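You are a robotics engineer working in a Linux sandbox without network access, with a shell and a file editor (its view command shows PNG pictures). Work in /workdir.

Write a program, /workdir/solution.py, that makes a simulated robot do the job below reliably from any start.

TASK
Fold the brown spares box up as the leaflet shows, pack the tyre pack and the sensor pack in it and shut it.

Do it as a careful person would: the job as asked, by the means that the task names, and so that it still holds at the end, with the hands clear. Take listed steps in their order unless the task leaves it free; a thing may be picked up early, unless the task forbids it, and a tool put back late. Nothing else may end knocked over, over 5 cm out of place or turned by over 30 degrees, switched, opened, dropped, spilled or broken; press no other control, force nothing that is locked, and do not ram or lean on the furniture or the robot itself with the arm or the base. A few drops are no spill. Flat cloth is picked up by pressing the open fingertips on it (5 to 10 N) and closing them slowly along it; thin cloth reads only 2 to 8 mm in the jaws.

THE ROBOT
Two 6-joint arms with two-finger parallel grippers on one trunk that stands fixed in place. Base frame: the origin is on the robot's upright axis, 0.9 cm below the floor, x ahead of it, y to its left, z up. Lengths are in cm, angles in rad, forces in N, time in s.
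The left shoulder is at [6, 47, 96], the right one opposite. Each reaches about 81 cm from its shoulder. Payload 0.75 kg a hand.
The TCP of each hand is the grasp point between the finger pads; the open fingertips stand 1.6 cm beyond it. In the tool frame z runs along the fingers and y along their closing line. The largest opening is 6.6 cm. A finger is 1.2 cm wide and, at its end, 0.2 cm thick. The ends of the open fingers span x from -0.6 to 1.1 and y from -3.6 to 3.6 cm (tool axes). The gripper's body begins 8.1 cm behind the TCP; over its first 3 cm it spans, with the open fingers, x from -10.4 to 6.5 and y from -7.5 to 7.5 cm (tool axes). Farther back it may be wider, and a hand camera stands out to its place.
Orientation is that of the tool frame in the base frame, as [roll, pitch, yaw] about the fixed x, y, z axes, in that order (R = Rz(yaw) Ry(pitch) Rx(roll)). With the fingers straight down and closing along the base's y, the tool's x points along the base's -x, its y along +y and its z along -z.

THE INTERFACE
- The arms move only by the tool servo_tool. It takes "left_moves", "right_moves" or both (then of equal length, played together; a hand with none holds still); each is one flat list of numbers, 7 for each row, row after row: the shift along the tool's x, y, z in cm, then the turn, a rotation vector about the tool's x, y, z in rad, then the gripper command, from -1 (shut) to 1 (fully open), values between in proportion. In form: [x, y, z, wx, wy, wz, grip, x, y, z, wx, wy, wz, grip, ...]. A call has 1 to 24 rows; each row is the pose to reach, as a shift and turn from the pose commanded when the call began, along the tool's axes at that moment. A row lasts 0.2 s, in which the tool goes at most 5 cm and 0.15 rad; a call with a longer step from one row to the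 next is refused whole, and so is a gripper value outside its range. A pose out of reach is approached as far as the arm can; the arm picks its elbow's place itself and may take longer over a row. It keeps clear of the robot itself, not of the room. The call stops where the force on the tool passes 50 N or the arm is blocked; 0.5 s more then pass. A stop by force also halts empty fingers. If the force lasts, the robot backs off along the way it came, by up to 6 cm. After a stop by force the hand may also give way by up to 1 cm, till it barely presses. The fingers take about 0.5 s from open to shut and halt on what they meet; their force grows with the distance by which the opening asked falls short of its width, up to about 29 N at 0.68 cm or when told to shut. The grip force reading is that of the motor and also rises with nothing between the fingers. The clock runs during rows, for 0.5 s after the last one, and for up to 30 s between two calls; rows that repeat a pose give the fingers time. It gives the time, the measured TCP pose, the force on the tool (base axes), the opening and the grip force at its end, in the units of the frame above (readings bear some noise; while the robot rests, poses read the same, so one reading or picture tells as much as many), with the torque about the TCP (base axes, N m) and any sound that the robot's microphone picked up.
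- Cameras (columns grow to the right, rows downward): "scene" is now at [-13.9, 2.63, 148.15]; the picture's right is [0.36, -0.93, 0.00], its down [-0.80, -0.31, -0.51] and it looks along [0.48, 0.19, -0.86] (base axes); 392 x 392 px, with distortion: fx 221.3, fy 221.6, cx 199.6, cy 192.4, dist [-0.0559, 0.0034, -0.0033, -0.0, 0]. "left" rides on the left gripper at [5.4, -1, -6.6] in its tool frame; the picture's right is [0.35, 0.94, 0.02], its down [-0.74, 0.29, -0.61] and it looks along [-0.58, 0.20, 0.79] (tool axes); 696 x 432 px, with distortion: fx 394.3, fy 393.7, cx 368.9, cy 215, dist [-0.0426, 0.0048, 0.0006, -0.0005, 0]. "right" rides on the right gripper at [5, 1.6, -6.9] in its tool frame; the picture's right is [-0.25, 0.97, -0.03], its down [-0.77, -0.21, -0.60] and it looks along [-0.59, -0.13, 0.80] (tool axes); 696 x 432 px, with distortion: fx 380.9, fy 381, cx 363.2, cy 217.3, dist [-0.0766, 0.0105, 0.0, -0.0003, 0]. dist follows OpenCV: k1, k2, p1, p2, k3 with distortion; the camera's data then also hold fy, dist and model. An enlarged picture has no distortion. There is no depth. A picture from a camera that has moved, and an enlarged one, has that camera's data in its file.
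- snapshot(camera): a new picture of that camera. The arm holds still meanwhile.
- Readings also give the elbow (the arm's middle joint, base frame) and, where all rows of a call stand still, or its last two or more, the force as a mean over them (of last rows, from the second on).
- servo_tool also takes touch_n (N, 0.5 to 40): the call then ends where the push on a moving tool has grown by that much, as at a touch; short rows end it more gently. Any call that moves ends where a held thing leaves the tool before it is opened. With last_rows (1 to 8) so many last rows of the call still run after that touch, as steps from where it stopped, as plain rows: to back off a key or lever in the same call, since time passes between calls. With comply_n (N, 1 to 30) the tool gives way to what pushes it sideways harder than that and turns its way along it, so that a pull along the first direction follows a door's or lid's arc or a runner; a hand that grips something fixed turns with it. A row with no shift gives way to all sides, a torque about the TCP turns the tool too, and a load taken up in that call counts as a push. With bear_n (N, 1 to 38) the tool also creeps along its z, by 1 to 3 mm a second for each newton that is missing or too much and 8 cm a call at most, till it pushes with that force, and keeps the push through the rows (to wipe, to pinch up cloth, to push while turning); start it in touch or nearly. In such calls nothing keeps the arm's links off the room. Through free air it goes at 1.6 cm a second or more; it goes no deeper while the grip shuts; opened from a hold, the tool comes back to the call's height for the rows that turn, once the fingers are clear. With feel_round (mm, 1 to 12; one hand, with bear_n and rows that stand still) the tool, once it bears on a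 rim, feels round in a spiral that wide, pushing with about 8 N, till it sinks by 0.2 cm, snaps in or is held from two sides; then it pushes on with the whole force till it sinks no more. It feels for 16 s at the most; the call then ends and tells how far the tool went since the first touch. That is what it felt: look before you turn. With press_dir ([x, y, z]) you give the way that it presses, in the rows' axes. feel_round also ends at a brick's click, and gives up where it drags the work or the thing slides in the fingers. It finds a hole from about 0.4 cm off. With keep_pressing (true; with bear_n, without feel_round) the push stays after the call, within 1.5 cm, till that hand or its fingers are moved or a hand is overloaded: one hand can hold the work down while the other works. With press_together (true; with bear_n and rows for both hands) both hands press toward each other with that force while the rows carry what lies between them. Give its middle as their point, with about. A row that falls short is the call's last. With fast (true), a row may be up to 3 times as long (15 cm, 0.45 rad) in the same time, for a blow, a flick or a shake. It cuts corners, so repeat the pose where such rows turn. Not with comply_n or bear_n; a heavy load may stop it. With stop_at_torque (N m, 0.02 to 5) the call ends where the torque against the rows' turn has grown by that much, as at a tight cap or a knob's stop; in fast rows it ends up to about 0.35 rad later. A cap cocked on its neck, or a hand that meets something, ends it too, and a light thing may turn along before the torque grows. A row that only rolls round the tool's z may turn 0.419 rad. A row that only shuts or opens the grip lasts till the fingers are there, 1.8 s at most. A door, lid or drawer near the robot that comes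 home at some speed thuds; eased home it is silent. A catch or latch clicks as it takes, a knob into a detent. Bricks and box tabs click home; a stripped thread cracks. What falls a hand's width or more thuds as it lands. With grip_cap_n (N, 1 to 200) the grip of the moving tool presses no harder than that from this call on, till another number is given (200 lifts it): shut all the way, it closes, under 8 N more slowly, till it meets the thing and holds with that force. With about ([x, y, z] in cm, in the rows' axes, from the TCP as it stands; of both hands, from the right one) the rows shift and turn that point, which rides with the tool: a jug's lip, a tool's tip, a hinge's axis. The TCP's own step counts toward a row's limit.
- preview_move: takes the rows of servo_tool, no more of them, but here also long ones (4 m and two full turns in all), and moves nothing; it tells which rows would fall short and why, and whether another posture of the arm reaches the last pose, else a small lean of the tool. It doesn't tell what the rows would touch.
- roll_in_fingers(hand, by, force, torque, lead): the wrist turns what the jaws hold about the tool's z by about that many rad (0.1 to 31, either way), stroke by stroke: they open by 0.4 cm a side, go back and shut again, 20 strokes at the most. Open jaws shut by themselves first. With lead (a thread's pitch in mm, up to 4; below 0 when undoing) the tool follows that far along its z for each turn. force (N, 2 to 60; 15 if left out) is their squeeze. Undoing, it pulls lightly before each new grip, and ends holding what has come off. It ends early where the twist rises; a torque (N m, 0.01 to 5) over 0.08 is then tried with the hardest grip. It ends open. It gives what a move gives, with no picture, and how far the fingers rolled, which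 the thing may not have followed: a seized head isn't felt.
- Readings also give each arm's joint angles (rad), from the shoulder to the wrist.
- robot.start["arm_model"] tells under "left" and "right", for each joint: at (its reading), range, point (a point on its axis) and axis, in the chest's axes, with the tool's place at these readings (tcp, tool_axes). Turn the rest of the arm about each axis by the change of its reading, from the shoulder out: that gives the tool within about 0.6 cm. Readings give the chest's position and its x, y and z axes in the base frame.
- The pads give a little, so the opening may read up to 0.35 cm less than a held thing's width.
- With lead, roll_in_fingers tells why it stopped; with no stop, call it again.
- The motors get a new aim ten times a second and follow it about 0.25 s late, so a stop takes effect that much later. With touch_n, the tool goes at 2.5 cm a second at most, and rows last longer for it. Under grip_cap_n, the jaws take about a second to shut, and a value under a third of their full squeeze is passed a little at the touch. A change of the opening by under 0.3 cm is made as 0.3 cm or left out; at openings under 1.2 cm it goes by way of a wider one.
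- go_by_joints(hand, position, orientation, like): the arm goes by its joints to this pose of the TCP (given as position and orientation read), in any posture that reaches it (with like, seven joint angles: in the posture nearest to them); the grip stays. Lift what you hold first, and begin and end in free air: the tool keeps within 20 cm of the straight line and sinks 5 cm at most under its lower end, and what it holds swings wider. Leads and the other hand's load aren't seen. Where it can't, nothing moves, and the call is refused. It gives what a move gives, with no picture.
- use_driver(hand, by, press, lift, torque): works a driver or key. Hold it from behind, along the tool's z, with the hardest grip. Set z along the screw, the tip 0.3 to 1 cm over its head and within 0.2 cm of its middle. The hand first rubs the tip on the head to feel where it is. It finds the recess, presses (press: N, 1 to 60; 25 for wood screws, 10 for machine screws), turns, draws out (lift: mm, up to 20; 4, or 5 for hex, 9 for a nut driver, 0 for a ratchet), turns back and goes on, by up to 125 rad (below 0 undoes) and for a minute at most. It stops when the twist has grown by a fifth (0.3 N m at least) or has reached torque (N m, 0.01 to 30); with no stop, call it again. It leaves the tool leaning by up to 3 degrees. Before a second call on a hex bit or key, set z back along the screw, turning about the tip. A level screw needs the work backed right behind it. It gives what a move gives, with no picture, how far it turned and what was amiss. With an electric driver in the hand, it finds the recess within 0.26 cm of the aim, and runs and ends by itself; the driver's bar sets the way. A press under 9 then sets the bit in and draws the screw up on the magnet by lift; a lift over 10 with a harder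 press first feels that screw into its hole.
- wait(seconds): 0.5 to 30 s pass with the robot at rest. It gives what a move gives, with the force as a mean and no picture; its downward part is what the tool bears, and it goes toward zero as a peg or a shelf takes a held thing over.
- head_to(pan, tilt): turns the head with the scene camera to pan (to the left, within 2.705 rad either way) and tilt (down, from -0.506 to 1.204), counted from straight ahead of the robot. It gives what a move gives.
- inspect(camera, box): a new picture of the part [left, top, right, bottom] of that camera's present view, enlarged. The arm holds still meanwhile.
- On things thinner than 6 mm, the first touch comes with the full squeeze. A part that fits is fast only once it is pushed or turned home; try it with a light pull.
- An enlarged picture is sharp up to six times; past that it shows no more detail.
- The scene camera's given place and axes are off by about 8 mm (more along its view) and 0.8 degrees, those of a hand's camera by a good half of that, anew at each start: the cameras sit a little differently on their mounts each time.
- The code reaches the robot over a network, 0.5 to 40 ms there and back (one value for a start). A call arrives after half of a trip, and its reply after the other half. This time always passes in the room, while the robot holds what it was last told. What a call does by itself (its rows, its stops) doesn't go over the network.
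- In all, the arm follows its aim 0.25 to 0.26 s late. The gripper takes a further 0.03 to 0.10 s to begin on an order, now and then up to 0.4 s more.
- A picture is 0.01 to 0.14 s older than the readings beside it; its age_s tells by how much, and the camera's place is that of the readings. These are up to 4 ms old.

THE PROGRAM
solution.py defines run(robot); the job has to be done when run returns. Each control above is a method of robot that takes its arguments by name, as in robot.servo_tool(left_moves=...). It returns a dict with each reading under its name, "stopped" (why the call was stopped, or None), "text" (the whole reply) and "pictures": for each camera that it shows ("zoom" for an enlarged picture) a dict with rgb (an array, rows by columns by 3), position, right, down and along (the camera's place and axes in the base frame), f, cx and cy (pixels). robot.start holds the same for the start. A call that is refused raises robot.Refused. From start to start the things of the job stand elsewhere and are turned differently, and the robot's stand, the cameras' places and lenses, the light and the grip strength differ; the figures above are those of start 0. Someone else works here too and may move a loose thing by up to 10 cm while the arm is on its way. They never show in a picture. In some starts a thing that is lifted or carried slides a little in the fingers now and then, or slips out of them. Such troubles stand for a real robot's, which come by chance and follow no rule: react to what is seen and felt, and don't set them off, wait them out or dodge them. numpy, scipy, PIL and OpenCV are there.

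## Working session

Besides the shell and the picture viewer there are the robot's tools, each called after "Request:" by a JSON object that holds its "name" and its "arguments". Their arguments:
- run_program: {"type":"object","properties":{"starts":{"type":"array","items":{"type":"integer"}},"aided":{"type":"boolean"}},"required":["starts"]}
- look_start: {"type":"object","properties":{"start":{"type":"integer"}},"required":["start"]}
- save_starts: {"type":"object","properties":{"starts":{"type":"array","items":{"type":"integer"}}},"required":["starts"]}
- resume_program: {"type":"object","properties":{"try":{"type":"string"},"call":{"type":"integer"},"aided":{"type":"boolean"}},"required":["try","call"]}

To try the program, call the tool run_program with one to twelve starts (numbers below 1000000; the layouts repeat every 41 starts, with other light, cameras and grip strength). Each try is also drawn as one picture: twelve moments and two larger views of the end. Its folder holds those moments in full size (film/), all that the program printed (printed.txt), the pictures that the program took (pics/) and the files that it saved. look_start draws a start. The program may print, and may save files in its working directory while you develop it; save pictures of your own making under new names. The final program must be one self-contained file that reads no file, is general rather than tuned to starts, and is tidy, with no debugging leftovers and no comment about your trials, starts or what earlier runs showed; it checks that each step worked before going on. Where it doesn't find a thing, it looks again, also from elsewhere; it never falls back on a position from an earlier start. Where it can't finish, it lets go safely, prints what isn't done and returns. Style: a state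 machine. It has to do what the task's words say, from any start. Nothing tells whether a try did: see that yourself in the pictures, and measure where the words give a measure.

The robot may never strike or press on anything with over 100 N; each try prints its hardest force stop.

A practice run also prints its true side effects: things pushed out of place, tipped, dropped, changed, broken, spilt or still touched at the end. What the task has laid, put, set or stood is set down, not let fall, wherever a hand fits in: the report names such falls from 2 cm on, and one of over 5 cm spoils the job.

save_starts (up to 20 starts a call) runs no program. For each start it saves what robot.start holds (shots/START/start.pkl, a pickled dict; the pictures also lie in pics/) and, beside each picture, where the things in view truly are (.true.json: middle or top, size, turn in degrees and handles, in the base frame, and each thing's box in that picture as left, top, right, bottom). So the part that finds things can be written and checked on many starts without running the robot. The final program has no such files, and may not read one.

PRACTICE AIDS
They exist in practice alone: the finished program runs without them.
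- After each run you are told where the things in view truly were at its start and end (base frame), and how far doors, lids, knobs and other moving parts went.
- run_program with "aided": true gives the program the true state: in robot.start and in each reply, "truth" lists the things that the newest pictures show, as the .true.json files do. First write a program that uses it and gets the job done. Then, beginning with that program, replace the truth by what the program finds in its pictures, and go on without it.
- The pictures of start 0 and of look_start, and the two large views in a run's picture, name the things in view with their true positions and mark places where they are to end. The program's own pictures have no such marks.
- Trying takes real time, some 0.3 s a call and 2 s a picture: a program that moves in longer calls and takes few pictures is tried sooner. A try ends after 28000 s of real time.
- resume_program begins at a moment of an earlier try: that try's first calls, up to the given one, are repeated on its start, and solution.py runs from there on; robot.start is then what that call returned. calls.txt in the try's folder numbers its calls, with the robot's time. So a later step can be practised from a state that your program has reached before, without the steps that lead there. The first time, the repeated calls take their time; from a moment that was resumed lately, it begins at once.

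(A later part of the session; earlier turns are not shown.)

```bash
cd /workdir && cat src/j_job.py src/i_plan.py
```

```text
# ---------------------------------------------------------------- the job

@dataclass
class Creasing:
    """How far and how long a kind of crease is overfolded, to rest between `least` and `aim`."""
    least: float
    aim: float
    top: float
    dwell: float

    def learn(self, rest):
        wanted = self.top + np.clip((self.aim - rest) / 0.7, -12, 16)
        self.top = min(wanted, 168)
        self.dwell = min(self.dwell + 2 * (wanted - self.top), 30)


SIDES = [f'{side} side' for side in ACROSS]
FRONT_EARS = [f'{side} front ear' for side in ACROSS]
BACK_EARS = [f'{side} back ear' for side in ACROSS]
WINGS = [f'{side} wing' for side in ACROSS]
NEED_RAISED_LID = ['far side lift', 'near side lift', 'front wall lift', 'back wall lift']
MOST_TRIES = {'survey': 3, 'calibrate': 6, 'look': 90, 'decide': 120, 'clear': 12, 'shift': 14, 'pack': 8,
              'recover': 14}
MOST_TRIES_PER_FOLD = 6
HEAD_TILT = 0.98


class Job:
    """The state machine. Each state is a method that does its part and returns the next state."""

    def __init__(self, robot):
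        self.rig = Rig(robot)
        self.pan = self.box = self.planner = self.calibrated_at = None
        self.goal = self.work_area = self.later_area = self.fold_name = self.pack_name = self.taken_at = None
        self.packs, self.expected, self.tries = {}, {}, Counter()
        self.locked = False
        self.creasing = {'side': Creasing(82, 87, 150, 12), 'front ear': Creasing(76, 85, 146, 6),
                         'back ear': Creasing(87, 92, 153, 10), 'wing': Creasing(87, 93, 156, 8),
                         'flap': Creasing(44, 55, 116, 0.5)}

    def run(self):
        state = self.survey
        while state:
            try:
                self.count_try(state.__name__)
                state = state()
            except Trouble as trouble:
                print(f'{state.__name__}: {trouble}')
                state = self.recover
            except GiveUp as reason:
                state = self.give_up(reason)

    def count_try(self, state):
        name = self.fold_name if state == 'fold' else state
        self.tries[name] += 1
        if self.tries[name] > MOST_TRIES.get(name, MOST_TRIES_PER_FOLD):
            raise GiveUp(f'"{name}" was tried too often')

    # -- what is known

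    def is_rolled(self):
        angles = self.box.angles
        return angles['front wall'] > 78 and angles['wall top'] + angles['inner wall'] > 155

    def is_folded(self, name):
        angles, panel = self.box.angles, name.removesuffix(' lift')
        if self.is_rolled() and panel in (*SIDES, *FRONT_EARS, 'front wall', 'front', 'roll'):
            return True
        if panel in SIDES and any(angles[ear] > 30 for ear in carried_by(panel)[1:]):
            return True
        if name == 'back wall lift' and angles['flap'] > 30:
            return True
        if panel != name:
            wing_is_flat = panel in SIDES and angles[panel] < 45 and angles[panel.replace('side', 'wing')] < 6
            return angles[panel] > 12 and not (wing_is_flat and self.tries[name] < 3)
        if name in BACK_EARS and not self.is_folded('lock'):
            return angles[name] > 60
        if self.creasing_of(name):
            return angles[name] >= self.creasing_of(name).least - 2 * max(self.tries[name] - 2, 0)
        return {'lid': True,
                'front': angles['front wall'] > 13 and angles['wall top'] + angles['inner wall'] > 45,
                'roll': False,
                'lock': self.locked and self.is_rolled(),
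                'back wall': angles['back wall'] > 42 - 4 * self.tries[name],
                'shut': angles['back wall'] > 80 and angles['back wall'] + angles['lid'] > 176}[name]

    def creasing_of(self, name):
        return self.creasing.get(name.removeprefix('near ').removeprefix('far '))

    def folds_left(self):
        folds = [name for name in FOLDS if not self.is_folded(name)]
        lid_is_low = self.box.angles['back wall'] + self.box.angles['lid'] < 14
        return ['lid', *folds] if lid_is_low and folds[0] in NEED_RAISED_LID else folds

    def is_packed(self, name):
        return (name in self.packs and
                abs(self.box.place.local(self.packs[name].corners())[:, :2]).max() < HALF_BASE - 1)

    def packs_outside(self):
        return {name: pack for name, pack in self.packs.items()
                if abs(self.box.place.local(pack.place.p)[:2]).max() > HALF_BASE}

    def is_free(self, pack):
        """Whether the open fingers have room on both sides of a pack."""
        fingers, card = pack.place(np.outer((-0.5, 0.5), FULL_OPENING * EY)), self.box.rims()[0]
        raised = card[card[:, 2] > self.rig.room.height + CARD]
        return ((norm((raised[:, None] - fingers)[..., :2]) > 2.5).all()
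                and all(depth_inside(hull_of(other.corners()), fingers).max() < -1.2
                        for other in self.packs.values() if other is not pack))

    # -- states

    def survey(self):
        """Finds the blank, the table and the leaflet, to a few cm."""
        rig, height = self.rig, PLATFORM_TOP - 9
        rig.park()
        self.pan = (0.1, 0.3, -0.05)[self.tries['survey'] - 1]
        rig.call('head_to', pan=self.pan, tilt=HEAD_TILT)
        blank = search_box(rig.look_around(), Box(Frame.level(42, 12, height, 0)), reach=32, swing=50)
        self.tie_scene_to(fit_box(rig.overview, blank)[0])
        return self.calibrate

    def calibrate(self):
        """Ties the arms and all three cameras to the blank, which also tells the table's height."""
        blank = calibrate_arms(self.rig, self.box)
        self.check_box_unmoved()
        self.tie_scene_to(blank)
        self.planner, self.calibrated_at = Planner(self.rig.room), blank.place
        return self.look

    def look(self):
        """With the hands out of the way, measures the box and the packs."""
        self.rig.park()
        self.see_box()
        if self.box.angles['back wall'] + self.box.angles['lid'] < 100:
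            self.see_packs()
        return self.decide

    def decide(self):
        folds = self.folds_left()
        if 'shut' not in folds:
            print('The box is folded, packed and shut.')
            return None
        self.fold_name, outside = folds[0], self.packs_outside()
        self.pack_name = next((name for name in PACK_SIZES if not self.is_packed(name)), None)
        if self.fold_name == 'shut' and self.pack_name:
            self.work_area = self.later_area = hull_of(self.box.rims()[0])
            return self.pack
        self.goal = self.planner.place_for(folds, self.box)
        self.work_area = self.planner.area_for(folds[:1], way_between(self.box.place, self.goal, 5))
        self.later_area = self.planner.area_for(folds[:-1] or folds, [self.goal])
        borne = np.interp(self.tries['clear'], (2, 5), (-1, 1.5))
        in_the_way = [name for name, pack in outside.items()
                      if depth_inside(self.work_area, pack.corners()).max() > borne]
        if in_the_way:
            self.pack_name = min(in_the_way, key=lambda name: outside[name].place.p[1])
            return self.clear
        if self.goal is not self.box.place:
            return self.shift
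        if not any(self.box.angles.values()) and self.box.place.distance(self.calibrated_at) > 12:
            return self.calibrate
        return self.fold

    def clear(self):
        """Brings a pack to where it is out of the way and easy to take; pushes it, if it can't be taken."""
        pack = self.packs[self.pack_name]
        others = [other for other in self.packs_outside().values() if other is not pack]
        carried, pushed = self.planner.spots_for(pack, others, self.work_area, self.later_area,
                                                 hull_of(self.box.rims()[0]))
        seats = [Frame.level(*spot, bearing(spot - shoulder('right'))) for spot in carried]
        self.play_best(*(carrying_scripts(pack, seat, OVER_CARD) for seat in seats if self.is_free(pack)),
                       *(pack_slide_scripts(pack, spot) for spot in pushed))
        return self.look

    def shift(self):
        """Slides the box to where both arms can work on it."""
        if self.is_rolled():
            self.play_best(tray_slide_scripts(self.box, self.goal))
        else:
            self.play_best(*(blank_slide_scripts(self.box, place)
                             for place in way_between(self.goal, self.box.place, 4)[:-1]))
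        return self.look

    def fold(self):
        name, creasing = self.fold_name, self.creasing_of(self.fold_name)
        manner = dict(top=creasing.top, dwell=creasing.dwell) if creasing else {}
        if name == 'roll':
            self.rig.clicks = 0
        self.expected = FOLDS[name].leaves
        self.play_best(placed(script, self.box.place)
                       for script in FOLDS[name].scripts(self.box.angles, **manner))
        self.locked = self.rig.clicks >= TABS or self.tries['lock'] >= 3
        self.look()
        if creasing and self.box.angles[name] > 0.6 * creasing.aim:
            creasing.learn(self.box.angles[name])
        return self.decide

    def pack(self):
        if self.pack_name not in self.packs:
            raise GiveUp(f'the {self.pack_name} is nowhere to be seen')
        pack, seat = self.packs[self.pack_name], self.box.place @ PACK_SEATS[self.pack_name]
        script = self.is_free(pack) and best_script(carrying_scripts(pack, seat, OVER_WALLS), self.rig.room)
        if not script:
            return self.clear
        self.play(script)
        self.packs[self.pack_name] = replace(pack, place=seat)
        return self.look

    def recover(self):
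        self.let_go()
        return self.look if self.planner else self.survey

    def give_up(self, reason):
        self.let_go()
        left = self.folds_left() + [name for name in PACK_SIZES if not self.is_packed(name)] \
            if self.planner else ['everything']
        print(f'Stopped, because {reason}. Not done: {", ".join(left)}.')

    # -- parts of the states

    def play(self, script):
        self.rig.play(script, self)
        self.taken_at = None

    def play_best(self, *choices):
        for scripts in choices:
            script = best_script(scripts, self.rig.room)
            if script:
                return self.play(script)
        raise Trouble('the hands have no room for the next step')

    def let_go(self):
        with suppress(Trouble):
            self.put_pack_back()
        for hand in SIDE:
            if self.planner and not self.rig.is_parked(hand):
                with suppress(Trouble):
                    self.rig.back_off(hand)
        with suppress(Trouble):
            self.rig.park()

    def holds_pack(self):
        return abs(self.rig.tips('right').opening - self.packs[self.pack_name].size[1]) < 1

    def put_pack_back(self):
        """Sets a pack that is still in the fingers down where it was taken."""
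        rig, taken_at, self.taken_at = self.rig, self.taken_at, None
        if taken_at:
            rig.call('wait', seconds=1.5)
            if self.holds_pack():
                way = [key.raised_to(rig.room.height + OVER_WALLS + 1).opened(0)
                       for key in (rig.start_afresh('right'), taken_at)]
                rig.follow(move('right', *way, taken_at, grip=PACK_GRIP))

    def tie_scene_to(self, blank):
        """Corrects the scene camera so that it shows the flat blank at this place."""
        rig = self.rig
        picture = rig.look_at(blank.rims()[0], 5)
        given = picture.camera
        locate_camera(picture, blank)
        rig.scene_error @= given.inverse() @ picture.camera
        rig.card_colours['scene'] = card_colour(picture, blank)
        self.box, rig.room = blank, find_room(rig.look_around(), blank)

    def see_box(self):
        """Finds the box by the panels that the last work left alone, then measures its creases."""
        rig, box, agreement = self.rig, self.box, 0
        doubtful = {carried for name in self.expected for carried in carried_by(name)}
        sure = [name for name in PANELS if name not in doubtful]

        def look_at(box):
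            return rig.look_at(np.r_[box.rims()[0], box.folded(self.expected).rims()[0]], 3)

        picture, likely = look_at(box), box.folded(self.expected)
        with suppress(Trouble):
            likely, agreement = fit_box(picture, likely, sure)
        if agreement < 0.7:
            likely = search_box(rig.look_around(), likely, 40, 50, sure)
            picture = look_at(box.at(likely.place))
            likely = fit_box(picture, search_box(picture, likely, 4, 4, sure), sure)[0]
        box = fit_creases(picture, rig.card_colours['scene'], box.at(likely.place), self.expected)
        box, agreement = fit_box(picture, box)
        if agreement < 0.5:
            raise Trouble('the box does not look as expected')
        self.box, self.expected = box, {}

    def see_packs(self):
        """Looks for each pack where it was, then all over the table, then with the head turned."""
        rig = self.rig
        for name in PACK_SIZES:
            last = self.packs.pop(name, None)
            pack = last and self.pack_near(name, last.place.p) or self.pack_in_view(name)
            if pack is None:
                for aside in (-0.6, 0.6, 0):
                    rig.call('head_to', pan=self.pan + aside, tilt=HEAD_TILT)
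                    rig.look_around()
                    pack = pack or self.pack_in_view(name, 60 * aside)
            if pack:
                self.packs[name] = pack

    def pack_in_view(self, name, middle=-18):
        room, tried = self.rig.room, []
        picture = self.rig.look_at(vec(44, middle, room.height)[None], 30)
        for strength in COLOUR_STRENGTHS:
            for patch in pack_patches(picture, name, self.rig.card_colours['scene'], strength):
                spot = picture.on_level(patch, room.height + 1).mean(0)
                if depth_inside(room.table, spot) > -10 and all(norm(spot - other) > 3 for other in tried):
                    tried.append(spot)
                    pack = self.pack_near(name, spot)
                    if pack:
                        return pack

    def pack_near(self, name, spot, centred=False):
        picture, room = self.rig.look_at(spot[None], 11), self.rig.room
        fits = [fit_pack(picture, patch, name, room.height) for strength in COLOUR_STRENGTHS
                for patch in pack_patches(picture, name, self.rig.card_colours['scene'], strength)[:1]]
        misfit, pack = min(fits, key=lambda fit: fit[0], default=(np.inf, None))
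        if misfit < 3 and room.off_leaflet(pack.place.p) > 0:
            return pack if centred or norm(pack.place.p - spot) < 4 else self.pack_near(name, pack.place.p, True)

    # -- checks within scripts

    def check_box_unmoved(self):
        picture = self.rig.look_at(self.box.rims()[0], 3)
        self.rig.cover_arms(picture)
        box, agreement = fit_box(picture, self.box)
        if agreement < 0.45 or box.place.distance(self.box.place) > 1.1:
            raise Trouble('the box has moved')

    def check_pack_unmoved(self):
        picture, pack = self.rig.look_from('right')[0], self.packs[self.pack_name]
        patches = pack_patches(picture, self.pack_name, self.rig.card_colours['right'], COLOUR_STRENGTHS[1])
        outline = hull_of(picture.project(pack.corners()))
        scale = norm(pack.place.p - picture.camera.p) / picture.focal[0]
        if not patches or scale * np.percentile(depth_inside(outline, np.concatenate(patches)), 10) < -0.8:
            raise Trouble(f'the {self.pack_name} has moved')

    def check_pack_held(self):
        if not self.holds_pack():
            raise Trouble(f'the {self.pack_name} is not in the fingers')
        self.taken_at = self.rig.arms['right'].key

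    def check_wall_held(self):
        if not 0.4 < self.rig.tips('right').opening < 1.5:
            raise Trouble('the front wall is not in the fingers')


def run(robot):
    Job(robot).run()
# ---------------------------------------------------------------- where to work

COMFORT = 2.5
SHIFT_COST = 6.0
IMPOSSIBLE = 100.0
PACK_ROOM = 12.0


@dataclass(frozen=True)
class Fold:
    """A stage of the folding: its scripts, best first, and the crease angles that it leaves."""
    scripts: object
    leaves: dict


def folds_in_order():
    folds = {'lid': Fold(lid_scripts, {'lid': 33})}
    for side in ('far', 'near'):
        folds[f'{side} side lift'] = Fold(partial(side_lift_scripts, side),
                                          {f'{side} side': 30, f'{side} wing': 14, 'lid': 27})
    for side in ('far', 'near'):
        folds[f'{side} side'] = Fold(partial(side_scripts, side),
                                     {f'{side} side': 87, f'{side} back ear': -5, f'{side} front ear': -5})
    for end, side in itertools.product(('back', 'front'), ACROSS):
        folds[f'{side} {end} ear'] = Fold(partial(ear_scripts, side, end), {f'{side} {end} ear': 88})
    folds['front wall lift'] = Fold(front_lift_scripts, {'front wall': 20, 'lid': 27})
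    folds['front'] = Fold(front_scripts, {'front wall': 20, 'wall top': 62})
    folds['roll'] = Fold(roll_scripts, {'front wall': 90, 'wall top': 81, 'inner wall': 99})
    folds['lock'] = Fold(lock_scripts, {'wall top': 81, 'inner wall': 99})
    for side in ACROSS:
        folds[f'{side} wing'] = Fold(partial(wing_scripts, side), {f'{side} wing': 94, 'lid': 8})
    folds['back wall lift'] = Fold(back_lift_scripts, {'back wall': 28, 'lid': 28})
    folds['flap'] = Fold(flap_scripts, {'back wall': 17, 'lid': 29, 'flap': 54})
    folds['back wall'] = Fold(back_wall_scripts, {'back wall': 47, 'lid': 35})
    folds['shut'] = Fold(shut_scripts, {'back wall': 90, 'lid': 90, 'flap': 88})
    return folds


FOLDS = folds_in_order()


def script_margin(script, room, places):
    """How many cm a script has to spare with its frame at each of the places."""
    origins, turns = stacked(places)
    margin = np.full(len(places), np.inf)
    for hand in SIDE:
        keys = {tuple(np.round(np.r_[key.p / (0.7, 2, 2), 6 * key.R[:, 2]])): key
                for key in keys_of(script, hand)}
        if keys:
            tips, R = stacked(keys.values())
            margin = np.minimum(margin, room.hand_margin(
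                hand, origins[:, None] + tips @ np.swapaxes(turns, 1, 2), turns[:, None] @ R))
    return margin


def unease(margin):
    return np.clip(COMFORT - margin, 0, 20) ** 2 + IMPOSSIBLE * (margin < 0)


def script_costs(scripts, room, places):
    return np.array([unease(script_margin(script, room, places)) + 0.25 * rank
                     for rank, script in enumerate(scripts)])


def best_script(scripts, room, place=BASE):
    """The script that suits the place best, in the base frame, or None if none can be done."""
    scripts = list(scripts)
    costs = script_costs(scripts, room, [place])[:, 0]
    return placed(scripts[costs.argmin()], place) if costs.min() < IMPOSSIBLE else None


def table_used(box, script):
    """Points in the box frame where the card or the hands come low enough to meet a pack."""
    hands = [key.p + np.r_[HAND_HULL, np.outer((0.5, -0.5), key.opening * EY)] @ key.R.T
             for hand in SIDE for key in keys_of(script, hand)]
    points = np.concatenate([box.rims()[0], *hands])
    return points[points[:, 2] < PACK_HEIGHT + 1]


class Planner:
    """Chooses places for the box where the arms reach and the leaflet and the platform are clear."""

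    def __init__(self, room):
        self.room = room
        self.places = [Frame.level(x, y, room.height, yaw) for x, y, yaw in itertools.product(
            np.arange(30, 47, 1.25), np.arange(-16, 13, 2), np.arange(-24, 25, 6))]
        self.shapes, self.areas, self.scripts, box = {}, {}, {}, Box(BASE)
        for name, fold in FOLDS.items():
            self.shapes[name], self.scripts[name] = box.rims()[0][::8], list(fold.scripts(box.angles))
            self.areas[name] = hull_of(table_used(box, self.scripts[name][0]))
            box = box.folded(fold.leaves)
        self.costs = {name: self.cost(name, self.places) for name in FOLDS}

    def cost(self, name, places):
        origins, turns = stacked(places)

        def placed(points):
            return origins[:, None] + points @ np.swapaxes(turns, 1, 2)

        resting = placed(np.array(list(itertools.product((-8, 8), (-14, 28), (0,)))))
        fits = np.minimum(self.room.off_leaflet(placed(self.shapes[name])).min(1) - 1,
                          depth_inside(self.room.table, resting).min(1) + 3)
        front = placed(self.shapes[name][:, 1].min() * EY)[:, 0]
        crowding = 0.1 * np.maximum(PACK_ROOM - depth_inside(self.room.table, front), 0)
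        return script_costs(self.scripts[name], self.room, places).min(0) + unease(fits) + crowding

    def place_for(self, names, box):
        """Where the box should lie for the first of these folds, with few shifts for all of them."""
        origins, turns = stacked(self.places + [box.place])
        total = np.zeros(len(origins))
        for name in reversed(names):
            total = (np.r_[self.costs[name], self.cost(name, [box.place])]
                     + np.minimum(total, total.min() + SHIFT_COST))
        total[:-1] += SHIFT_COST + 0.03 * vec(*map(box.place.distance, self.places))
        for index in np.argsort(total):
            if index == len(self.places) or self.can_slide(box, self.places[index]):
                return (self.places + [box.place])[index]

    def can_slide(self, box, goal):
        shape = box.place.local(box.rims()[0][::4])
        gaps = [self.room.off_leaflet(place(shape)).min() for place in way_between(box.place, goal, 8)]
        return min(gaps) >= min(gaps[0], 2) - 0.1

    def area_for(self, names, places):
        """The outline on the table that these folds need free, with the box at all of these places."""
        outline = np.pad(np.concatenate([self.areas[name] for name in names]), ((0, 0), (0, 1)))
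        return hull_of(np.concatenate([place(outline) for place in places]))

    def spots_for(self, pack, others, area, later_area, box_area):
        """The best spots to carry a pack to and to push it to: out of the areas, and in easy reach."""
        room, start = self.room, pack.place.p
        spots = level_grid((28.5, 66), (-56, 8), room.height, 1.5).reshape(-1, 3)
        spots = spots[norm(spots - start) > 2]
        lengths = norm(spots - start)
        behind = -6 * (spots - start) / lengths[:, None]
        ways = start + np.linspace(0.1, 1, 10)[:, None, None] * (spots - start)

        def short_of(needed, distance):
            return np.maximum(needed - distance, 0)

        def reach(hand, points):
            return norm((points - shoulder(hand))[..., :2])

        cost = (0.1 * lengths
                + 3 * short_of(2.5 + pack.size[0] / 2, -depth_inside(area, spots))
                + 0.6 * short_of(3 + pack.size[0] / 2, -depth_inside(later_area, spots))
                + 5 * short_of(5, depth_inside(room.table, spots))
                + 5 * short_of(min(8, room.off_leaflet(start)), room.off_leaflet(ways).min(0))
                + 0.5 * short_of(4, -depth_inside(box_area, ways).max(0))
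                + 0.3 * short_of(reach('right', spots), 48) + 2 * short_of(reach('right', spots), 63))
        stretch = np.min([np.maximum(reach(hand, start + behind), reach(hand, spots + behind))
                          for hand in SIDE], 0)
        pushing = (10 * short_of(stretch, 70) + 10 * short_of(4, room.off_leaflet(start + behind))
                   + 5 * short_of(5, lengths) + 5 * short_of(7, depth_inside(room.table, spots)))
        for other in others:
            cost += (2 * short_of(10, norm(spots - other.place.p))
                     + 0.7 * short_of(8, norm(ways - other.place.p).min(0)))
            pushing += 5 * short_of(3, -depth_inside(hull_of(other.corners()), start + behind))
        return spots[np.argsort(cost)[:15:3]], spots[np.argsort(cost + pushing)[:120:4]]
```

```bash
cd /workdir && cat src/e_room.py; grep -n "^def \|^[A-Z_]* =" src/h_scripts.py; sed -n '/^def blank_slide_scripts/,$p' src/h_scripts.py
```

```text
# ---------------------------------------------------------------- the table and what stands on it

LEAFLET_HALF_WIDTH, LEAFLET_DEPTH, LEAFLET_HEIGHT, LEAFLET_LEAN = 21.0, 19.3, 26.5, 27.0
PACK_HEIGHT = 1.8
COLOUR_STRENGTHS = (0.7, 0.45, 0.28)
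PACK_SIZES = {'tyre pack': (9.8, 5.0), 'sensor pack': (7.0, 4.5)}


def hull_of(points, tolerance=0.3):
    """The outline round points as seen from above, counterclockwise."""
    hull = cv2.convexHull(np.asarray(points, np.float32)[:, :2].copy())
    return cv2.approxPolyDP(hull, tolerance, True)[:, 0].astype(float)


def depth_inside(outline, points):
    edges = np.roll(outline, -1, 0) - outline
    inward = edges[:, ::-1] * (-1, 1) / norm(edges)[:, None]
    return (points[..., :2] @ inward.T - (outline * inward).sum(1)).min(-1)


@dataclass
class Room:
    """The table's height and outline, and the leaflet's frame at the middle of its foot."""
    height: float
    table: np.ndarray
    leaflet: Frame

    def off_leaflet(self, points):
        back, aside, _ = np.moveaxis(self.leaflet.local(points), -1, 0)
        up = points[..., 2] - self.height
        return np.maximum.reduce([up * sind(LEAFLET_LEAN) - back * cosd(LEAFLET_LEAN),
                                  abs(aside) - LEAFLET_HALF_WIDTH, up - LEAFLET_HEIGHT,
                                  back - LEAFLET_DEPTH])

    def hand_margin(self, hand, tips, R):
        """How many cm a run of fingertip poses has to spare, in the arm's reach and in the room."""
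        hull = tips[..., None, :] + HAND_HULL @ np.swapaxes(R, -1, -2)
        platform = np.maximum(hull[..., 0] - PLATFORM_EDGE, hull[..., 2] - PLATFORM_TOP - 2) - 0.3
        clear = np.minimum(np.minimum(platform, self.off_leaflet(hull) - 1).min(-1),
                           self.off_leaflet(tips) - 2)
        return np.minimum(posture_margins(hand, tips, R).max(0), clear.min(-1))


def find_leaflet(picture, height):
    def outline_at(place):
        slope = vec(sind(LEAFLET_LEAN), 0, cosd(LEAFLET_LEAN))
        edge = [(aside * EY, -slope) for aside in np.arange(-20, 20.1, 0.5)]
        edge += [(s * LEAFLET_HALF_WIDTH * EY + up * slope, s * EY)
                 for s in (-1, 1) for up in np.arange(1, 18, 0.5)]
        points, out = zip(*edge)
        return place(points), np.array(out) @ place.R.T

    blue = picture.rgb[..., 2].copy()
    table = picture.read(blue, picture.project(level_grid((28, 60), (-30, 55), height, 2)))
    paleness = 0.3 * np.log(np.maximum(blue, np.percentile(table, 30)))
    place = Frame.level(62, 15, height, 0)
    for reach, swing in ((28, 40), (12, 6), (3, 4)):
        place = search_place(picture, paleness, outline_at, place, reach, swing)
    return place


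def find_table(picture, height):
    """The outline of the green top, counterclockwise, as far as it is in view."""
    grid = level_grid((12, 90), (-80, 95), height, 0.5)
    redness = cv2.medianBlur(picture.read(picture.redness, picture.project(grid)), 5)
    seen = picture.shows(grid)
    middle = seen & (abs(grid[..., 0] - 45) < 18) & (abs(grid[..., 1] - 15) < 48)
    green = seen & (redness < np.percentile(redness[middle], 20) + 0.11)
    green = cv2.morphologyEx(green.astype(np.uint8), cv2.MORPH_OPEN, disc(2))
    _, blobs = cv2.connectedComponents(green)
    return hull_of(grid[(green > 0) & np.isin(blobs, blobs[middle])], 1.0)


def find_room(picture, blank):
    height = blank.place.p[2]
    table = find_table(picture, height)
    picture.cover(blank.rims()[0], 2)
    return Room(height, table, find_leaflet(picture, height))


@dataclass(frozen=True)
class Pack:
    """A pack's frame under its middle, with x along its length, and its length and width."""
    place: Frame
    size: np.ndarray

    def corners(self):
        signs = np.array(list(itertools.product((-0.5, 0.5), (-0.5, 0.5), (0, 1))))
        return self.place(signs * (*self.size, PACK_HEIGHT))


def card_colour(picture, blank):
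    """The redness and blueness of the card, as this picture's camera would see it without glare."""
    points = blank.place(level_grid((-7, 8), (-18, 30), CARD, 1))
    pixels = picture.project(points)
    redness, blueness = (np.median(picture.read(image, pixels)[picture.shows(points)])
                         for image in (picture.redness, picture.blueness))
    return max(redness, 0.12), min(blueness, -0.22)


def pack_patches(picture, name, card, strength):
    """The pixels of the few largest patches that have a pack's colour, orange or violet, this strongly."""
    redness, blueness = picture.redness - card[0], picture.blueness - card[1]
    if name == 'tyre pack':
        mask = np.minimum(redness - blueness, 5 * redness) > strength
    else:
        mask = np.minimum(blueness, blueness + redness) > 0.3 + strength / 3
    mask = cv2.morphologyEx(mask.astype(np.uint8), cv2.MORPH_OPEN, np.ones((2, 2)), anchor=(0, 0))
    mask = np.roll(mask, (1, 1), (0, 1))
    patches = cv2.connectedComponents(cv2.dilate(mask, disc(6)))[1] * mask
    return [np.argwhere(patches == patch)[:, ::-1].astype(np.float32)
            for patch in 1 + np.argsort(-np.bincount(patches.ravel())[1:])[:3]]


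def fit_pack(picture, patch, name, height):
    """The misfit of the pack whose outline fits best round a patch of pixels, and that pack."""
    ways = np.stack([cosd(np.arange(0, 360, 7.5)), sind(np.arange(0, 360, 7.5))])
    reach, usual = (patch @ ways).max(0) + 1, vec(*PACK_SIZES[name])
    cut_short = ~picture.shows(picture.on_level(patch[(patch @ ways).argmax(0)], height + 1))
    middle = picture.on_level(patch, height + PACK_HEIGHT).mean(0)
    scale = norm(middle - picture.camera.p) / picture.focal[0]

    def pack_of(values):
        return Pack(Frame.level(values[0], values[1], height, values[2]), values[3:])

    def misses(values):
        beyond = (picture.project(pack_of(values).corners()) @ ways).max(0) - reach
        return np.r_[scale * np.where(cut_short, np.minimum(beyond, 0), beyond), 0.4 * (values[3:] - usual)]

    fit = min((least_squares(misses, vec(*middle[:2], yaw, *usual), x_scale=(1, 1, 15, 1, 1))
               for yaw in range(0, 180, 45)), key=lambda fit: fit.cost)
    return fit.cost + 10 * (abs(fit.x[3:] - usual).max() > 1.8 or cut_short.mean() > 0.7), pack_of(fit.x)


3:HOVER = 10.0
4:UNMOVED = Check('check_box_unmoved')
7:def finger(point, R, opening, toward, push=(0, 0, 0)):
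12:def frontward(angle):
16:def backward(angle):
20:def come_down(hand, key):
27:def go_up(hand, key):
31:def hold_key(hand, across, along, tilt, force, heading=80, opening=0.0, bank=0):
37:def braced(hand, keys, hold, **manner):
44:def sprung_back(angle):
49:def lid_scripts(angles, top=70, dwell=4, first_lift=28, force=7):
92:def on_lid(wall, lid, reach, inside=0.0):
98:def jaws_on(hand, point, angle, opening=0.0, back=0.0, skew=0):
106:def go_round(hand, point, angle, depth, skew=0):
113:def tipping_script(hold, lid, pivot, axis, top, pitch=27, skew=0, force=0):
131:def side_lift_scripts(side, angles):
138:def front_lift_scripts(angles):
144:def press_lid(hand, hold, lid):
152:def crease_moves(hand, hold, s, hinge, along, twist, tilt, width, now, top, dwell):
178:def side_scripts(side, angles, top=152, dwell=12):
188:def wing_scripts(side, angles, top=158, dwell=8):
197:def led_by_flap(angles, way, dwell, way_back, pull=7):
220:def back_lift_scripts(angles, dwell=12):
228:def flap_scripts(angles, top=114, dwell=0.5):
234:def ear_scripts(side, end, angles, top=150, dwell=8):
265:def on_front(wall, top_crease, inner_crease, reach, gap=0.0):
273:def on_front_wall(wall, reach, gap=0.0):
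277:def front_finger(point, push=(0, 0, 0), lean=8, opening=FULL_OPENING):
282:def spanning(front, back, push=(0, 0, 0)):
288:def front_scripts(angles, wall_top=66, top=118):
309:def roll_scripts(angles):
345:def astride_front(height, opening, tilt=0):
349:def locking(force=23):
361:def lock_scripts(angles):
367:def take_front(height, tilt=0):
373:def leave_front(key):
377:def held_by_front(moves):
382:def from_behind(point, tilt, opening=0.0):
386:def back_wall_scripts(angles, dwell=25):
396:def shut_scripts(angles):
436:PACK_GRIP = 6
437:PACK_SEATS = {'tyre pack': Frame.level(-2.5, 0, CARD, 90), 'sensor pack': Frame.level(3.3, 0, CARD, 90)}
441:def way_between(start, end, count):
446:def blank_slide_scripts(box, goal, force=14):
459:def tray_slide_scripts(box, goal):
467:def pack_slide_scripts(pack, spot):
478:def carrying_scripts(pack, seat, lift):
def blank_slide_scripts(box, goal, force=14):
    """The open fingertips of one hand press on the base and take the blank along."""
    along = 0 if any(box.angles[f'{side} back ear'] > 20 for side in ACROSS) else 6
    for hand, heading, tilt in itertools.product(SIDE, (80, 100, 55), (15, 30, 42)):
        press = hold_key(hand, 0, along, tilt, force, heading, FULL_OPENING)
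        keys = [press.placed(place) for place in way_between(box.place, goal, 6)]
        travel = keys[-1].p - keys[0].p
        push = press.push + 0.5 * force * travel / max(norm(travel), 2)
        yield [*placed(come_down(hand, press), box.place), UNMOVED,
               move(hand, *(key.pushing(*push) for key in keys), stride=0.6, swing=2, bearing=force - 2),
               *placed(go_up(hand, press), goal)]


def tray_slide_scripts(box, goal):
    for tilt in (0, 15, -15):
        hold = astride_front(3, 0, tilt)
        yield [*placed(take_front(3, tilt), box.place),
               move('right', *map(hold.placed, way_between(box.place, goal, 6)), stride=1, swing=2),
               *placed(leave_front(hold), goal)]


def pack_slide_scripts(pack, spot):
    """Two fingertips push a pack along the table."""
    way = Frame(pack.place.p, turn(EZ, bearing(spot - pack.place.p)))
    start, end = way.local(pack.corners())[:, 0].min() - 2.5, way.local(spot)[0] - 3.5
    for aside, hand, tilt, heading in itertools.product(
            (0, 30, -30, 55, -55), ('right', 'left'), (10, 28, 43), (0, 180)):
        first, last = (Key(vec(reach, 0, 1), attitude(heading + aside, tilt), 3.2) for reach in (start, end))
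        yield placed([*come_down(hand, first), move(hand, last, stride=1),
                      *go_up(hand, replace(last, p=last.p - EX))], way)


def carrying_scripts(pack, seat, lift):
    """Takes a pack across its width, carries it this high and sets it down on a seat."""
    tilts = (22, 10, 0, 35) + (40, -45) * (lift < OVER_WALLS)
    for laid, tilt, taken in itertools.product((0, 180), tilts, (0, 180)):
        def start(height, opening=0.0):
            return Key(vec(0, 0, 0.55 + height), attitude(taken, tilt), opening).placed(pack.place)

        def end(height, opening=0.0):
            return Key(vec(0, 0, 0.55 + height), attitude(laid, tilt), opening).placed(seat)

        loose, holding = pack.size[1] + 1.1, dict(grip=PACK_GRIP, carrying=True)
        yield [Fly('right', start(HOVER)), move('right', start(4, FULL_OPENING), stride=2),
               Check('check_pack_unmoved'), move('right', start(0, FULL_OPENING), stride=1),
               move('right', start(0), still_rows=7, grip=PACK_GRIP), Check('check_pack_held'),
               move('right', start(min(lift, 1.5)), stride=1, **holding),
               move('right', *(start(lift).toward(end(lift), part) for part in np.linspace(0, 1, 5)),
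                    stride=3, swing=8, **holding),
               move('right', end(0), **holding),
               move('right', *[end(0, loose)] * 3, end(HOVER, loose), stride=2)]
```

```bash
cd /workdir && for s in 0 5 18; do echo "== $s"; grep -n "clear\|pack" runs/104_start$s/out.txt | head -14| cut -c1-200; done; for s in 10 12; do echo "== $s"; cat runs/104_start$s/out.txt | cut -c1-200|head -40; done; for s in 2 9 13 14 15 16; do tail -n 3 runs/104_start$s/out.txt | cut -c1-200; done
```

```text
== 0
3:#87 at 38.0 28.1 23 > clear t[38. -7.]
4:#102 > clear s[56.  7.]
29:#550 BW=45 > pack t[ 62. -22.]
30:#563 > pack s[63. -2.]
31:#563 clear: the hands have no room for the next step
32:#566 > pack s[63. -2.]
33:#566 clear: the hands have no room for the next step
34:#569 > pack s[63. -2.]
35:#569 clear: the hands have no room for the next step
36:#572 > pack s[63. -2.]
37:#572 clear: the hands have no room for the next step
38:#575 > pack s[63. -2.]
39:#575 clear: the hands have no room for the next step
40:#578 > pack s[63. -2.]
== 5
3:#84 at 37.8 27.7 14 > clear s[48. -4.]
4:#99 > clear t[55. -1.]
32:#583 BW=46 > pack t[ 64. -15.]
33:#620 > pack False
34:#620 Stopped, because the tyre pack is nowhere to be seen. Not done: shut, tyre pack, sensor pack.
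== 18
3:#84 at 39.5 3.4 6 > clear s[ 40. -24.]
25:#454 BW=44 LID=32 > pack t[ 34. -36.]
26:#457 pack: the tyre pack has moved
27:#462 > pack t[ 34. -36.]
28:#465 pack: the tyre pack has moved
29:#470 > pack t[ 34. -36.]
30:#473 pack: the tyre pack has moved
31:#478 > pack t[ 34. -36.]
32:#481 pack: the tyre pack has moved
33:#486 > pack t[ 34. -36.]
34:#489 pack: the tyre pack has moved
35:#494 > pack t[ 34. -36.]
36:#497 pack: the tyre pack has moved
37:#502 > pack t[ 34. -36.]
== 10
#82 cal [-0.27  0.02 -0.05  0.22]
#82 leaflet [50. 25.] 4
#87 at 27.4 10.9 5 > clear t[ 40. -26.]
#90 clear: the tyre pack has moved
#96 > clear t[ 44. -29.]
#111 > clear s[53. -5.]
#126 > shift 40 -16 18
#140 at 32.6 0.6 4 > lid
#160 LID=31 > shift 40 -16 18
#173 at 36.1 -9.3 1 > shift 40 -16 18
#183 at 37.2 -12.4 1 > shift 40 -16 18
#193 at 37.5 -13.3 1 > shift 40 -16 18
#203 LID=27 at 37.7 -13.8 2 > shift 40 -16 18
#213 > shift 40 -16 18
#223 > shift 40 -16 18
#233 > shift 40 -16 18
#243 > shift 40 -16 18
#253 > shift 40 -16 18
#263 > shift 40 -16 18
#273 > shift 40 -16 18
#283 > shift 40 -16 18
#293 > shift 40 -16 18
#293 Stopped, because "shift" was tried too often. Not done: far side lift, near side lift, far side, near side, near back ear, far back ear, near front ear, far front ear, front wall lift, front, rol
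#293 sim 405 real 410 cpu 41
== 12
#79 cal [-0.34 -0.08 -0.21  0.17]
#79 leaflet [73. 18.] -12
#84 at 49.0 21.4 -15 > clear t[ 47. -22.]
#87 clear: the tyre pack has moved
#93 > clear t[ 42. -17.]
#108 > clear s[34. -0.]
#123 > shift 40 -8 0
#137 at 40.1 -3.6 -16 > calibrate t[ 54. -34.]
#214 cal [-0.04 -0.19 -0.34  0.12]
#214 leaflet [73. 18.] -12
#217 > lid
#237 LID=32 > shift 40 -8 0
#247 at 38.6 -7.0 -13 > shift 40 -8 0
#257 at 39.1 -7.8 -12 > shift 40 -8 0
#267 > shift 40 -8 0
#277 > shift 40 -8 0
#287 > shift 40 -8 0
#297 > shift 40 -8 0
#307 > shift 40 -8 0
#317 > shift 40 -8 0
#327 > shift 40 -8 0
#337 > shift 40 -8 0
#347 > shift 40 -8 0
#357 > shift 40 -8 0
#367 > shift 40 -8 0
#367 Stopped, because "shift" was tried too often. Not done: far side lift, near side lift, far side, near side, near back ear, far back ear, near front ear, far front ear, front wall lift, front, rol
#367 sim 494 real 495 cpu 56
#703 The box is folded, packed and shut.
#703 FL=88 BW=88 LID=93 at 39.0 -8.3 15 > None False
#703 sim 1234 real 1176 cpu 101
#631 The box is folded, packed and shut.
#631 FL=89 BW=89 LID=92 at 40.1 -2.1 11 > None False
#631 sim 1123 real 1100 cpu 95
#607 The box is folded, packed and shut.
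#607 FL=88 BW=89 LID=93 at 40.8 -8.4 7 > None False
#607 sim 1106 real 1104 cpu 90
#676 The box is folded, packed and shut.
#676 FL=88 BW=88 LID=92 at 35.4 -10.4 5 > None False
#676 sim 1174 real 1147 cpu 101
#595 The box is folded, packed and shut.
#595 FL=92(87) BW=106(88) LID=73(92) at 39.9 -6.8 -4 > None False
#595 sim 1074 real 1055 cpu 89
#614 The box is folded, packed and shut.
#614 FL=88 BW=90 LID=90 at 41.2 -8.4 4 > None False
#614 sim 1115 real 1093 cpu 90
```

```bash
cd /workdir && sed -n '1,232p' src/h_scripts.py
```

```text
# ---------------------------------------------------------------- the hand work, in the box frame

HOVER = 10.0
UNMOVED = Check('check_box_unmoved')


def finger(point, R, opening, toward, push=(0, 0, 0)):
    """The key pose that has the finger on the `toward` side of the jaws at this point."""
    return Key(vec(*point) - np.sign(R[:, 1] @ toward) * R[:, 1] * opening / 2, R, opening, vec(*push))


def frontward(angle):
    return vec(0, -cosd(angle), sind(angle))


def backward(angle):
    return vec(0, cosd(angle), sind(angle))


def come_down(hand, key):
    """To a key pose from above, the last bit slowly; its push begins once the hand is there."""
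    return [Fly(hand, key.raised_to(HOVER)),
            move(hand, key.raised_to(key.p[2] + 1.3), stride=2, still_rows=0),
            move(hand, key.opened(key.opening), key, stride=0.6)]


def go_up(hand, key):
    return [move(hand, key.opened(key.opening), key.raised_to(HOVER), stride=2)]


def hold_key(hand, across, along, tilt, force, heading=80, opening=0.0, bank=0):
    """Fingertips that press the card onto the table."""
    R = attitude(-heading * SIDE[hand], tilt, bank)
    return Key(vec(across, along, CARD + tip_drop(R)), R, opening, -force * EZ)


def braced(hand, keys, hold, **manner):
    """A move whose level push the other hand meets, so that the card under it doesn't slide."""
    keys = list(keys)
    return Move({hand: keys, OTHER[hand]: [hold.pushing(*-0.6 * key.push[:2], hold.push[2])
                                           for key in keys]}, **manner)


def sprung_back(angle):
    """About where a fresh crease comes to rest after it was folded this far."""
    return 0.58 * (angle - 15)


def lid_scripts(angles, top=70, dwell=4, first_lift=28, force=7):
    """Raises the lid by the flap's edge, where the long lever lets a finger's friction suffice.

    With the lid raised, the jaws can get round every other panel.
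    """
    length = LID_LENGTH + FLAP_WIDTH

    def at(point, lean, push=(0, 0, 0), opening=FULL_OPENING):
        return finger(vec(0, LID_HINGE, 0) + point, attitude(0, 0, -lean), opening, EY, push)

    def beyond(gap, height, lean=9, push=(0, 0, 0)):
        return at((0, length + gap, height), lean, push)

    def on_edge(angle):
        return at((length - 0.015 * angle) * backward(angle) + 0.05 * EZ, 9 - 0.8 * angle,
                  -force * backward(angle))

    def under_edge(angle):
        below = min(1.4, length * sind(angle) - 0.3)
        return at(length * backward(angle) - below * vec(0, 0.36, 1), 20, (0, -1.5, 0.5),
                  np.interp(angle, (15, 40), (FULL_OPENING, 2.5)))

    now = angles['lid']
    if now < 4.5:
        now, down = sprung_back(first_lift), (0, 0, -7)
        start = beyond(0.6, HOVER)
        approach = [move('left', beyond(0.6, 1), stride=2, still_rows=0),
                    move('left', beyond(0.5, 0.05), beyond(0.5, 0.05, push=down), stride=0.3)]
        lift = [*(beyond(0, 0.05, push=(0, -part * force, -6)) for part in (0.4, 0.8, 1.2, 1.2)),
                *map(on_edge, np.linspace(0, first_lift, 15)), beyond(1, 10, 0), beyond(1, 3, 20)]
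    else:
        start, approach, lift = beyond(1.5, HOVER + 3, 20), [], [beyond(1.5, HOVER, 20)]
    for tilt in (30, 40):
        hold = hold_key('right', 0, 11.3, tilt, 20, 90)
        yield [*come_down('right', hold), Fly('left', start), UNMOVED, *approach,
               braced('left', lift, hold, stride=1),
               move('left', beyond(1, max(length * sind(now) - 2, 0.4), 20),
                    *map(under_edge, np.linspace(now - 2, top, 12)), dwell=dwell),
               move('left', *map(under_edge, np.linspace(top, sprung_back(top), 4)),
                    beyond(2, HOVER, 20), beyond(2, HOVER + 7), stride=2),
               *go_up('right', hold)]


def on_lid(wall, lid, reach, inside=0.0):
    """A point `reach` along the lid and `inside` off its middle, for the back wall's and lid's angles."""
    return (vec(0, HALF_BASE, CARD / 2) + WALL_HEIGHT * backward(wall)
            + reach * backward(wall + lid) + inside * backward(wall + lid + 90))


def jaws_on(hand, point, angle, opening=0.0, back=0.0, skew=0):
    """Jaws round a panel that rises by the angle toward the hand's end of the blank, clear of the table."""
    p = point + back * vec(0, SIDE[hand] * cosd(angle), sind(angle))
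    p[2] = max(p[2], 0.6 + 0.42 * opening)
    slope = max(angle, 47 + 1.7 * opening - 4.8 * p[2])
    return Key(p, attitude(0, skew, SIDE[hand] * (slope - 90)), opening)


def go_round(hand, point, angle, depth, skew=0):
    """Brings the open jaws over a raised panel's edge, to a point that lies `depth` within it."""
    outside = jaws_on(hand, point, angle, 4.5, depth + 2, skew)
    above = outside.raised_to(max(outside.p[2] + 2, HOVER))
    return [Fly(hand, above), move(hand, above, above, outside, jaws_on(hand, point, angle, 4.5, 0, skew))]


def tipping_script(hold, lid, pivot, axis, top, pitch=27, skew=0, force=0):
    """Breaks the crease of a panel that the right hand holds flat: the left turns the rest, by the lid."""
    def handle(tip, opening=0.0, back=0.0):
        return jaws_on('left', on_lid(0, pitch, LID_LENGTH - 2), pitch, opening, back, skew).placed(
            Frame.hinged(pivot + CARD / 2 * EZ, axis, tip))

    eased = sprung_back(top) + 8
    return [*come_down('right', hold), UNMOVED,
            *go_round('left', on_lid(0, lid, LID_LENGTH - 2), lid, FLAP_WIDTH + 2, skew),
            move('left', handle(0, 1.3), handle(0), still_rows=3),
            move('left', *(handle(tip).pushing(0, 0, -force * tip / top) for tip in np.linspace(0, top, 12)),
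                 dwell=4),
            move('left', *map(handle, np.linspace(top, eased, 4))),
            *go_up('right', hold),
            move('left', *map(handle, np.linspace(eased, 0, 6)), *[handle(0, 4)] * 3,
                 handle(0, 4, FLAP_WIDTH + 5))]


def side_lift_scripts(side, angles):
    s = ACROSS[side]
    for skew, heading, tilt in itertools.product((0, 18 * s), (90, 75, 105), (30, 42)):
        hold = hold_key('right', 11.4 * s, -4, tilt, 18, heading, bank=10 * s)
        yield tipping_script(hold, angles['lid'], HALF_BASE * s * EX, s * EY, 63, skew=skew, force=5)


def front_lift_scripts(angles):
    for pitch in (27, 20):
        yield tipping_script(hold_key('right', 0, -11.7, 35, 18, 90), angles['lid'], -HALF_BASE * EY, EX,
                             45, pitch)


def press_lid(hand, hold, lid):
    """The steps that press the raised lid flat, and those that let it up again."""
    arc = [replace(hold.opened(hold.opening), p=Frame.hinged(LID_HINGE * EY, EX, angle)(hold.p))
           for angle in np.linspace(lid + 20, 0, 5)]
    return ([Fly(hand, arc[0].raised_to(HOVER)), UNMOVED, move(hand, *arc, hold)],
            [move(hand, *arc[::-1], arc[0].raised_to(HOVER))])


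def crease_moves(hand, hold, s, hinge, along, twist, tilt, width, now, top, dwell):
    """Folds a raised panel over a crease that runs along v, with the pad of the outer finger."""
    h = SIDE[hand]
    R = attitude(-h * (90 - s * twist), tilt, -s * h * (5 + twist / 4))

    def at(out, up, inward=0.0, lift=0.0):
        return finger((s * (hinge + out), along, up + tip_drop(R)), R, FULL_OPENING, s * EX,
                      (-s * inward, 0, lift))

    def on_face(angle, push):
        out, up = vec(cosd(angle), sind(angle)) * (width if angle < 90 else width - 1.35)
        up = max(0.25 + up - 0.15 * cosd(angle) - 1.35 * (angle < 90), 0.15)
        return at(out + 0.15 * sind(angle), up, push * sind(max(angle, 90)), push * cosd(max(angle, 60)))

    def beside(angle):
        return at(width * cosd(angle) + 2.2, max(width * sind(angle) - 1.35, 0.4))

    rest = sprung_back(top)
    return [Fly(hand, beside(now).raised_to(HOVER + 3)),
            move(hand, beside(now).raised_to(HOVER), beside(now)),
            braced(hand, (on_face(angle, np.interp(angle, (20, 40, 125, 135), (6, 3.5, 3.5, 6.5)))
                          for angle in (now, *np.linspace(now, top, 20))), hold, dwell=dwell),
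            move(hand, *(on_face(angle, 2) for angle in np.linspace(top, rest, 5)),
                 beside(rest), beside(rest).raised_to(HOVER))]


def side_scripts(side, angles, top=152, dwell=12):
    s = ACROSS[side]
    for twist, tilt, hand in itertools.product((0, 12, 24), (33, 42), ('right', 'left')):
        hold = hold_key(OTHER[hand], -4 * s, -1.5 * SIDE[hand], 32, 21, 90)
        yield [*come_down(OTHER[hand], hold), UNMOVED,
               *crease_moves(hand, hold, s, HALF_BASE, 2.5 * SIDE[hand], twist, tilt, SIDE_HEIGHT,
                             angles[f'{side} side'], top, dwell),
               *go_up(OTHER[hand], hold)]


def wing_scripts(side, angles, top=158, dwell=8):
    s = ACROSS[side]
    for twist, (tilt, hold_tilt) in itertools.product((0, 12, 24), ((32, 31), (24, 40))):
        hold = hold_key('right', -4 * s, 17, hold_tilt, 22)
        down, up = press_lid('right', hold, angles['lid'])
        yield [*down, *crease_moves('left', hold, s, HALF_LID, 22, twist, tilt, WING_WIDTH,
                                    angles[f'{side} wing'], top, dwell), *up]


def led_by_flap(angles, way, dwell, way_back, pull=7):
    """The left jaws clamp the flap by its faces and lead it through angles of back wall, lid and flap.

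    They pull along the lid, so that the back wall rises rather than the lid's softer crease folds.
    """
    def on_flap(wall, lid, flap):
        return on_lid(wall, lid, LID_LENGTH) + 1.2 * backward(wall + lid + flap), wall + lid + flap

    def clamping(station, opening=0.0, back=0.0):
        return jaws_on('left', *on_flap(*station), opening, back)

    def leading(*stations):
        return [clamping(station).pushing(*pull * backward(station[:2].sum()))
                for a, b in zip(stations, stations[1:]) for station in np.linspace(a, b, 7)[1:]]

    now, rest = [angles[name] for name in ('back wall', 'lid', 'flap')], way_back[-1]
    return [*go_round('left', *on_flap(*now), FLAP_WIDTH - 1),
            move('left', clamping(now, 2.5), clamping(now, 1.3), clamping(now), still_rows=3),
            move('left', *leading(now, *way), dwell=dwell),
            move('left', *leading(way[-1], *way_back), clamping(rest), clamping(rest),
                 *[clamping(rest, 3.5)] * 3, clamping(rest, 3.5, 6))]


def back_lift_scripts(angles, dwell=12):
    hold = hold_key('right', 0, 1, 0, 20, 0, bank=15)
    for top in (72, 65):
        yield [*come_down('right', hold), UNMOVED,
               *led_by_flap(angles, [(top, 22, angles['flap'])], dwell, [(sprung_back(top), 26, angles['flap'])]),
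               *go_up('right', hold)]


def flap_scripts(angles, top=114, dwell=0.5):
    rest = sprung_back(top)
    yield held_by_front(led_by_flap(angles, [(18, 8, angles['flap'] + 40), (18, 8, top)], dwell,
                                    [(20, 12, rest + 20), (22, 20, rest)]))
```

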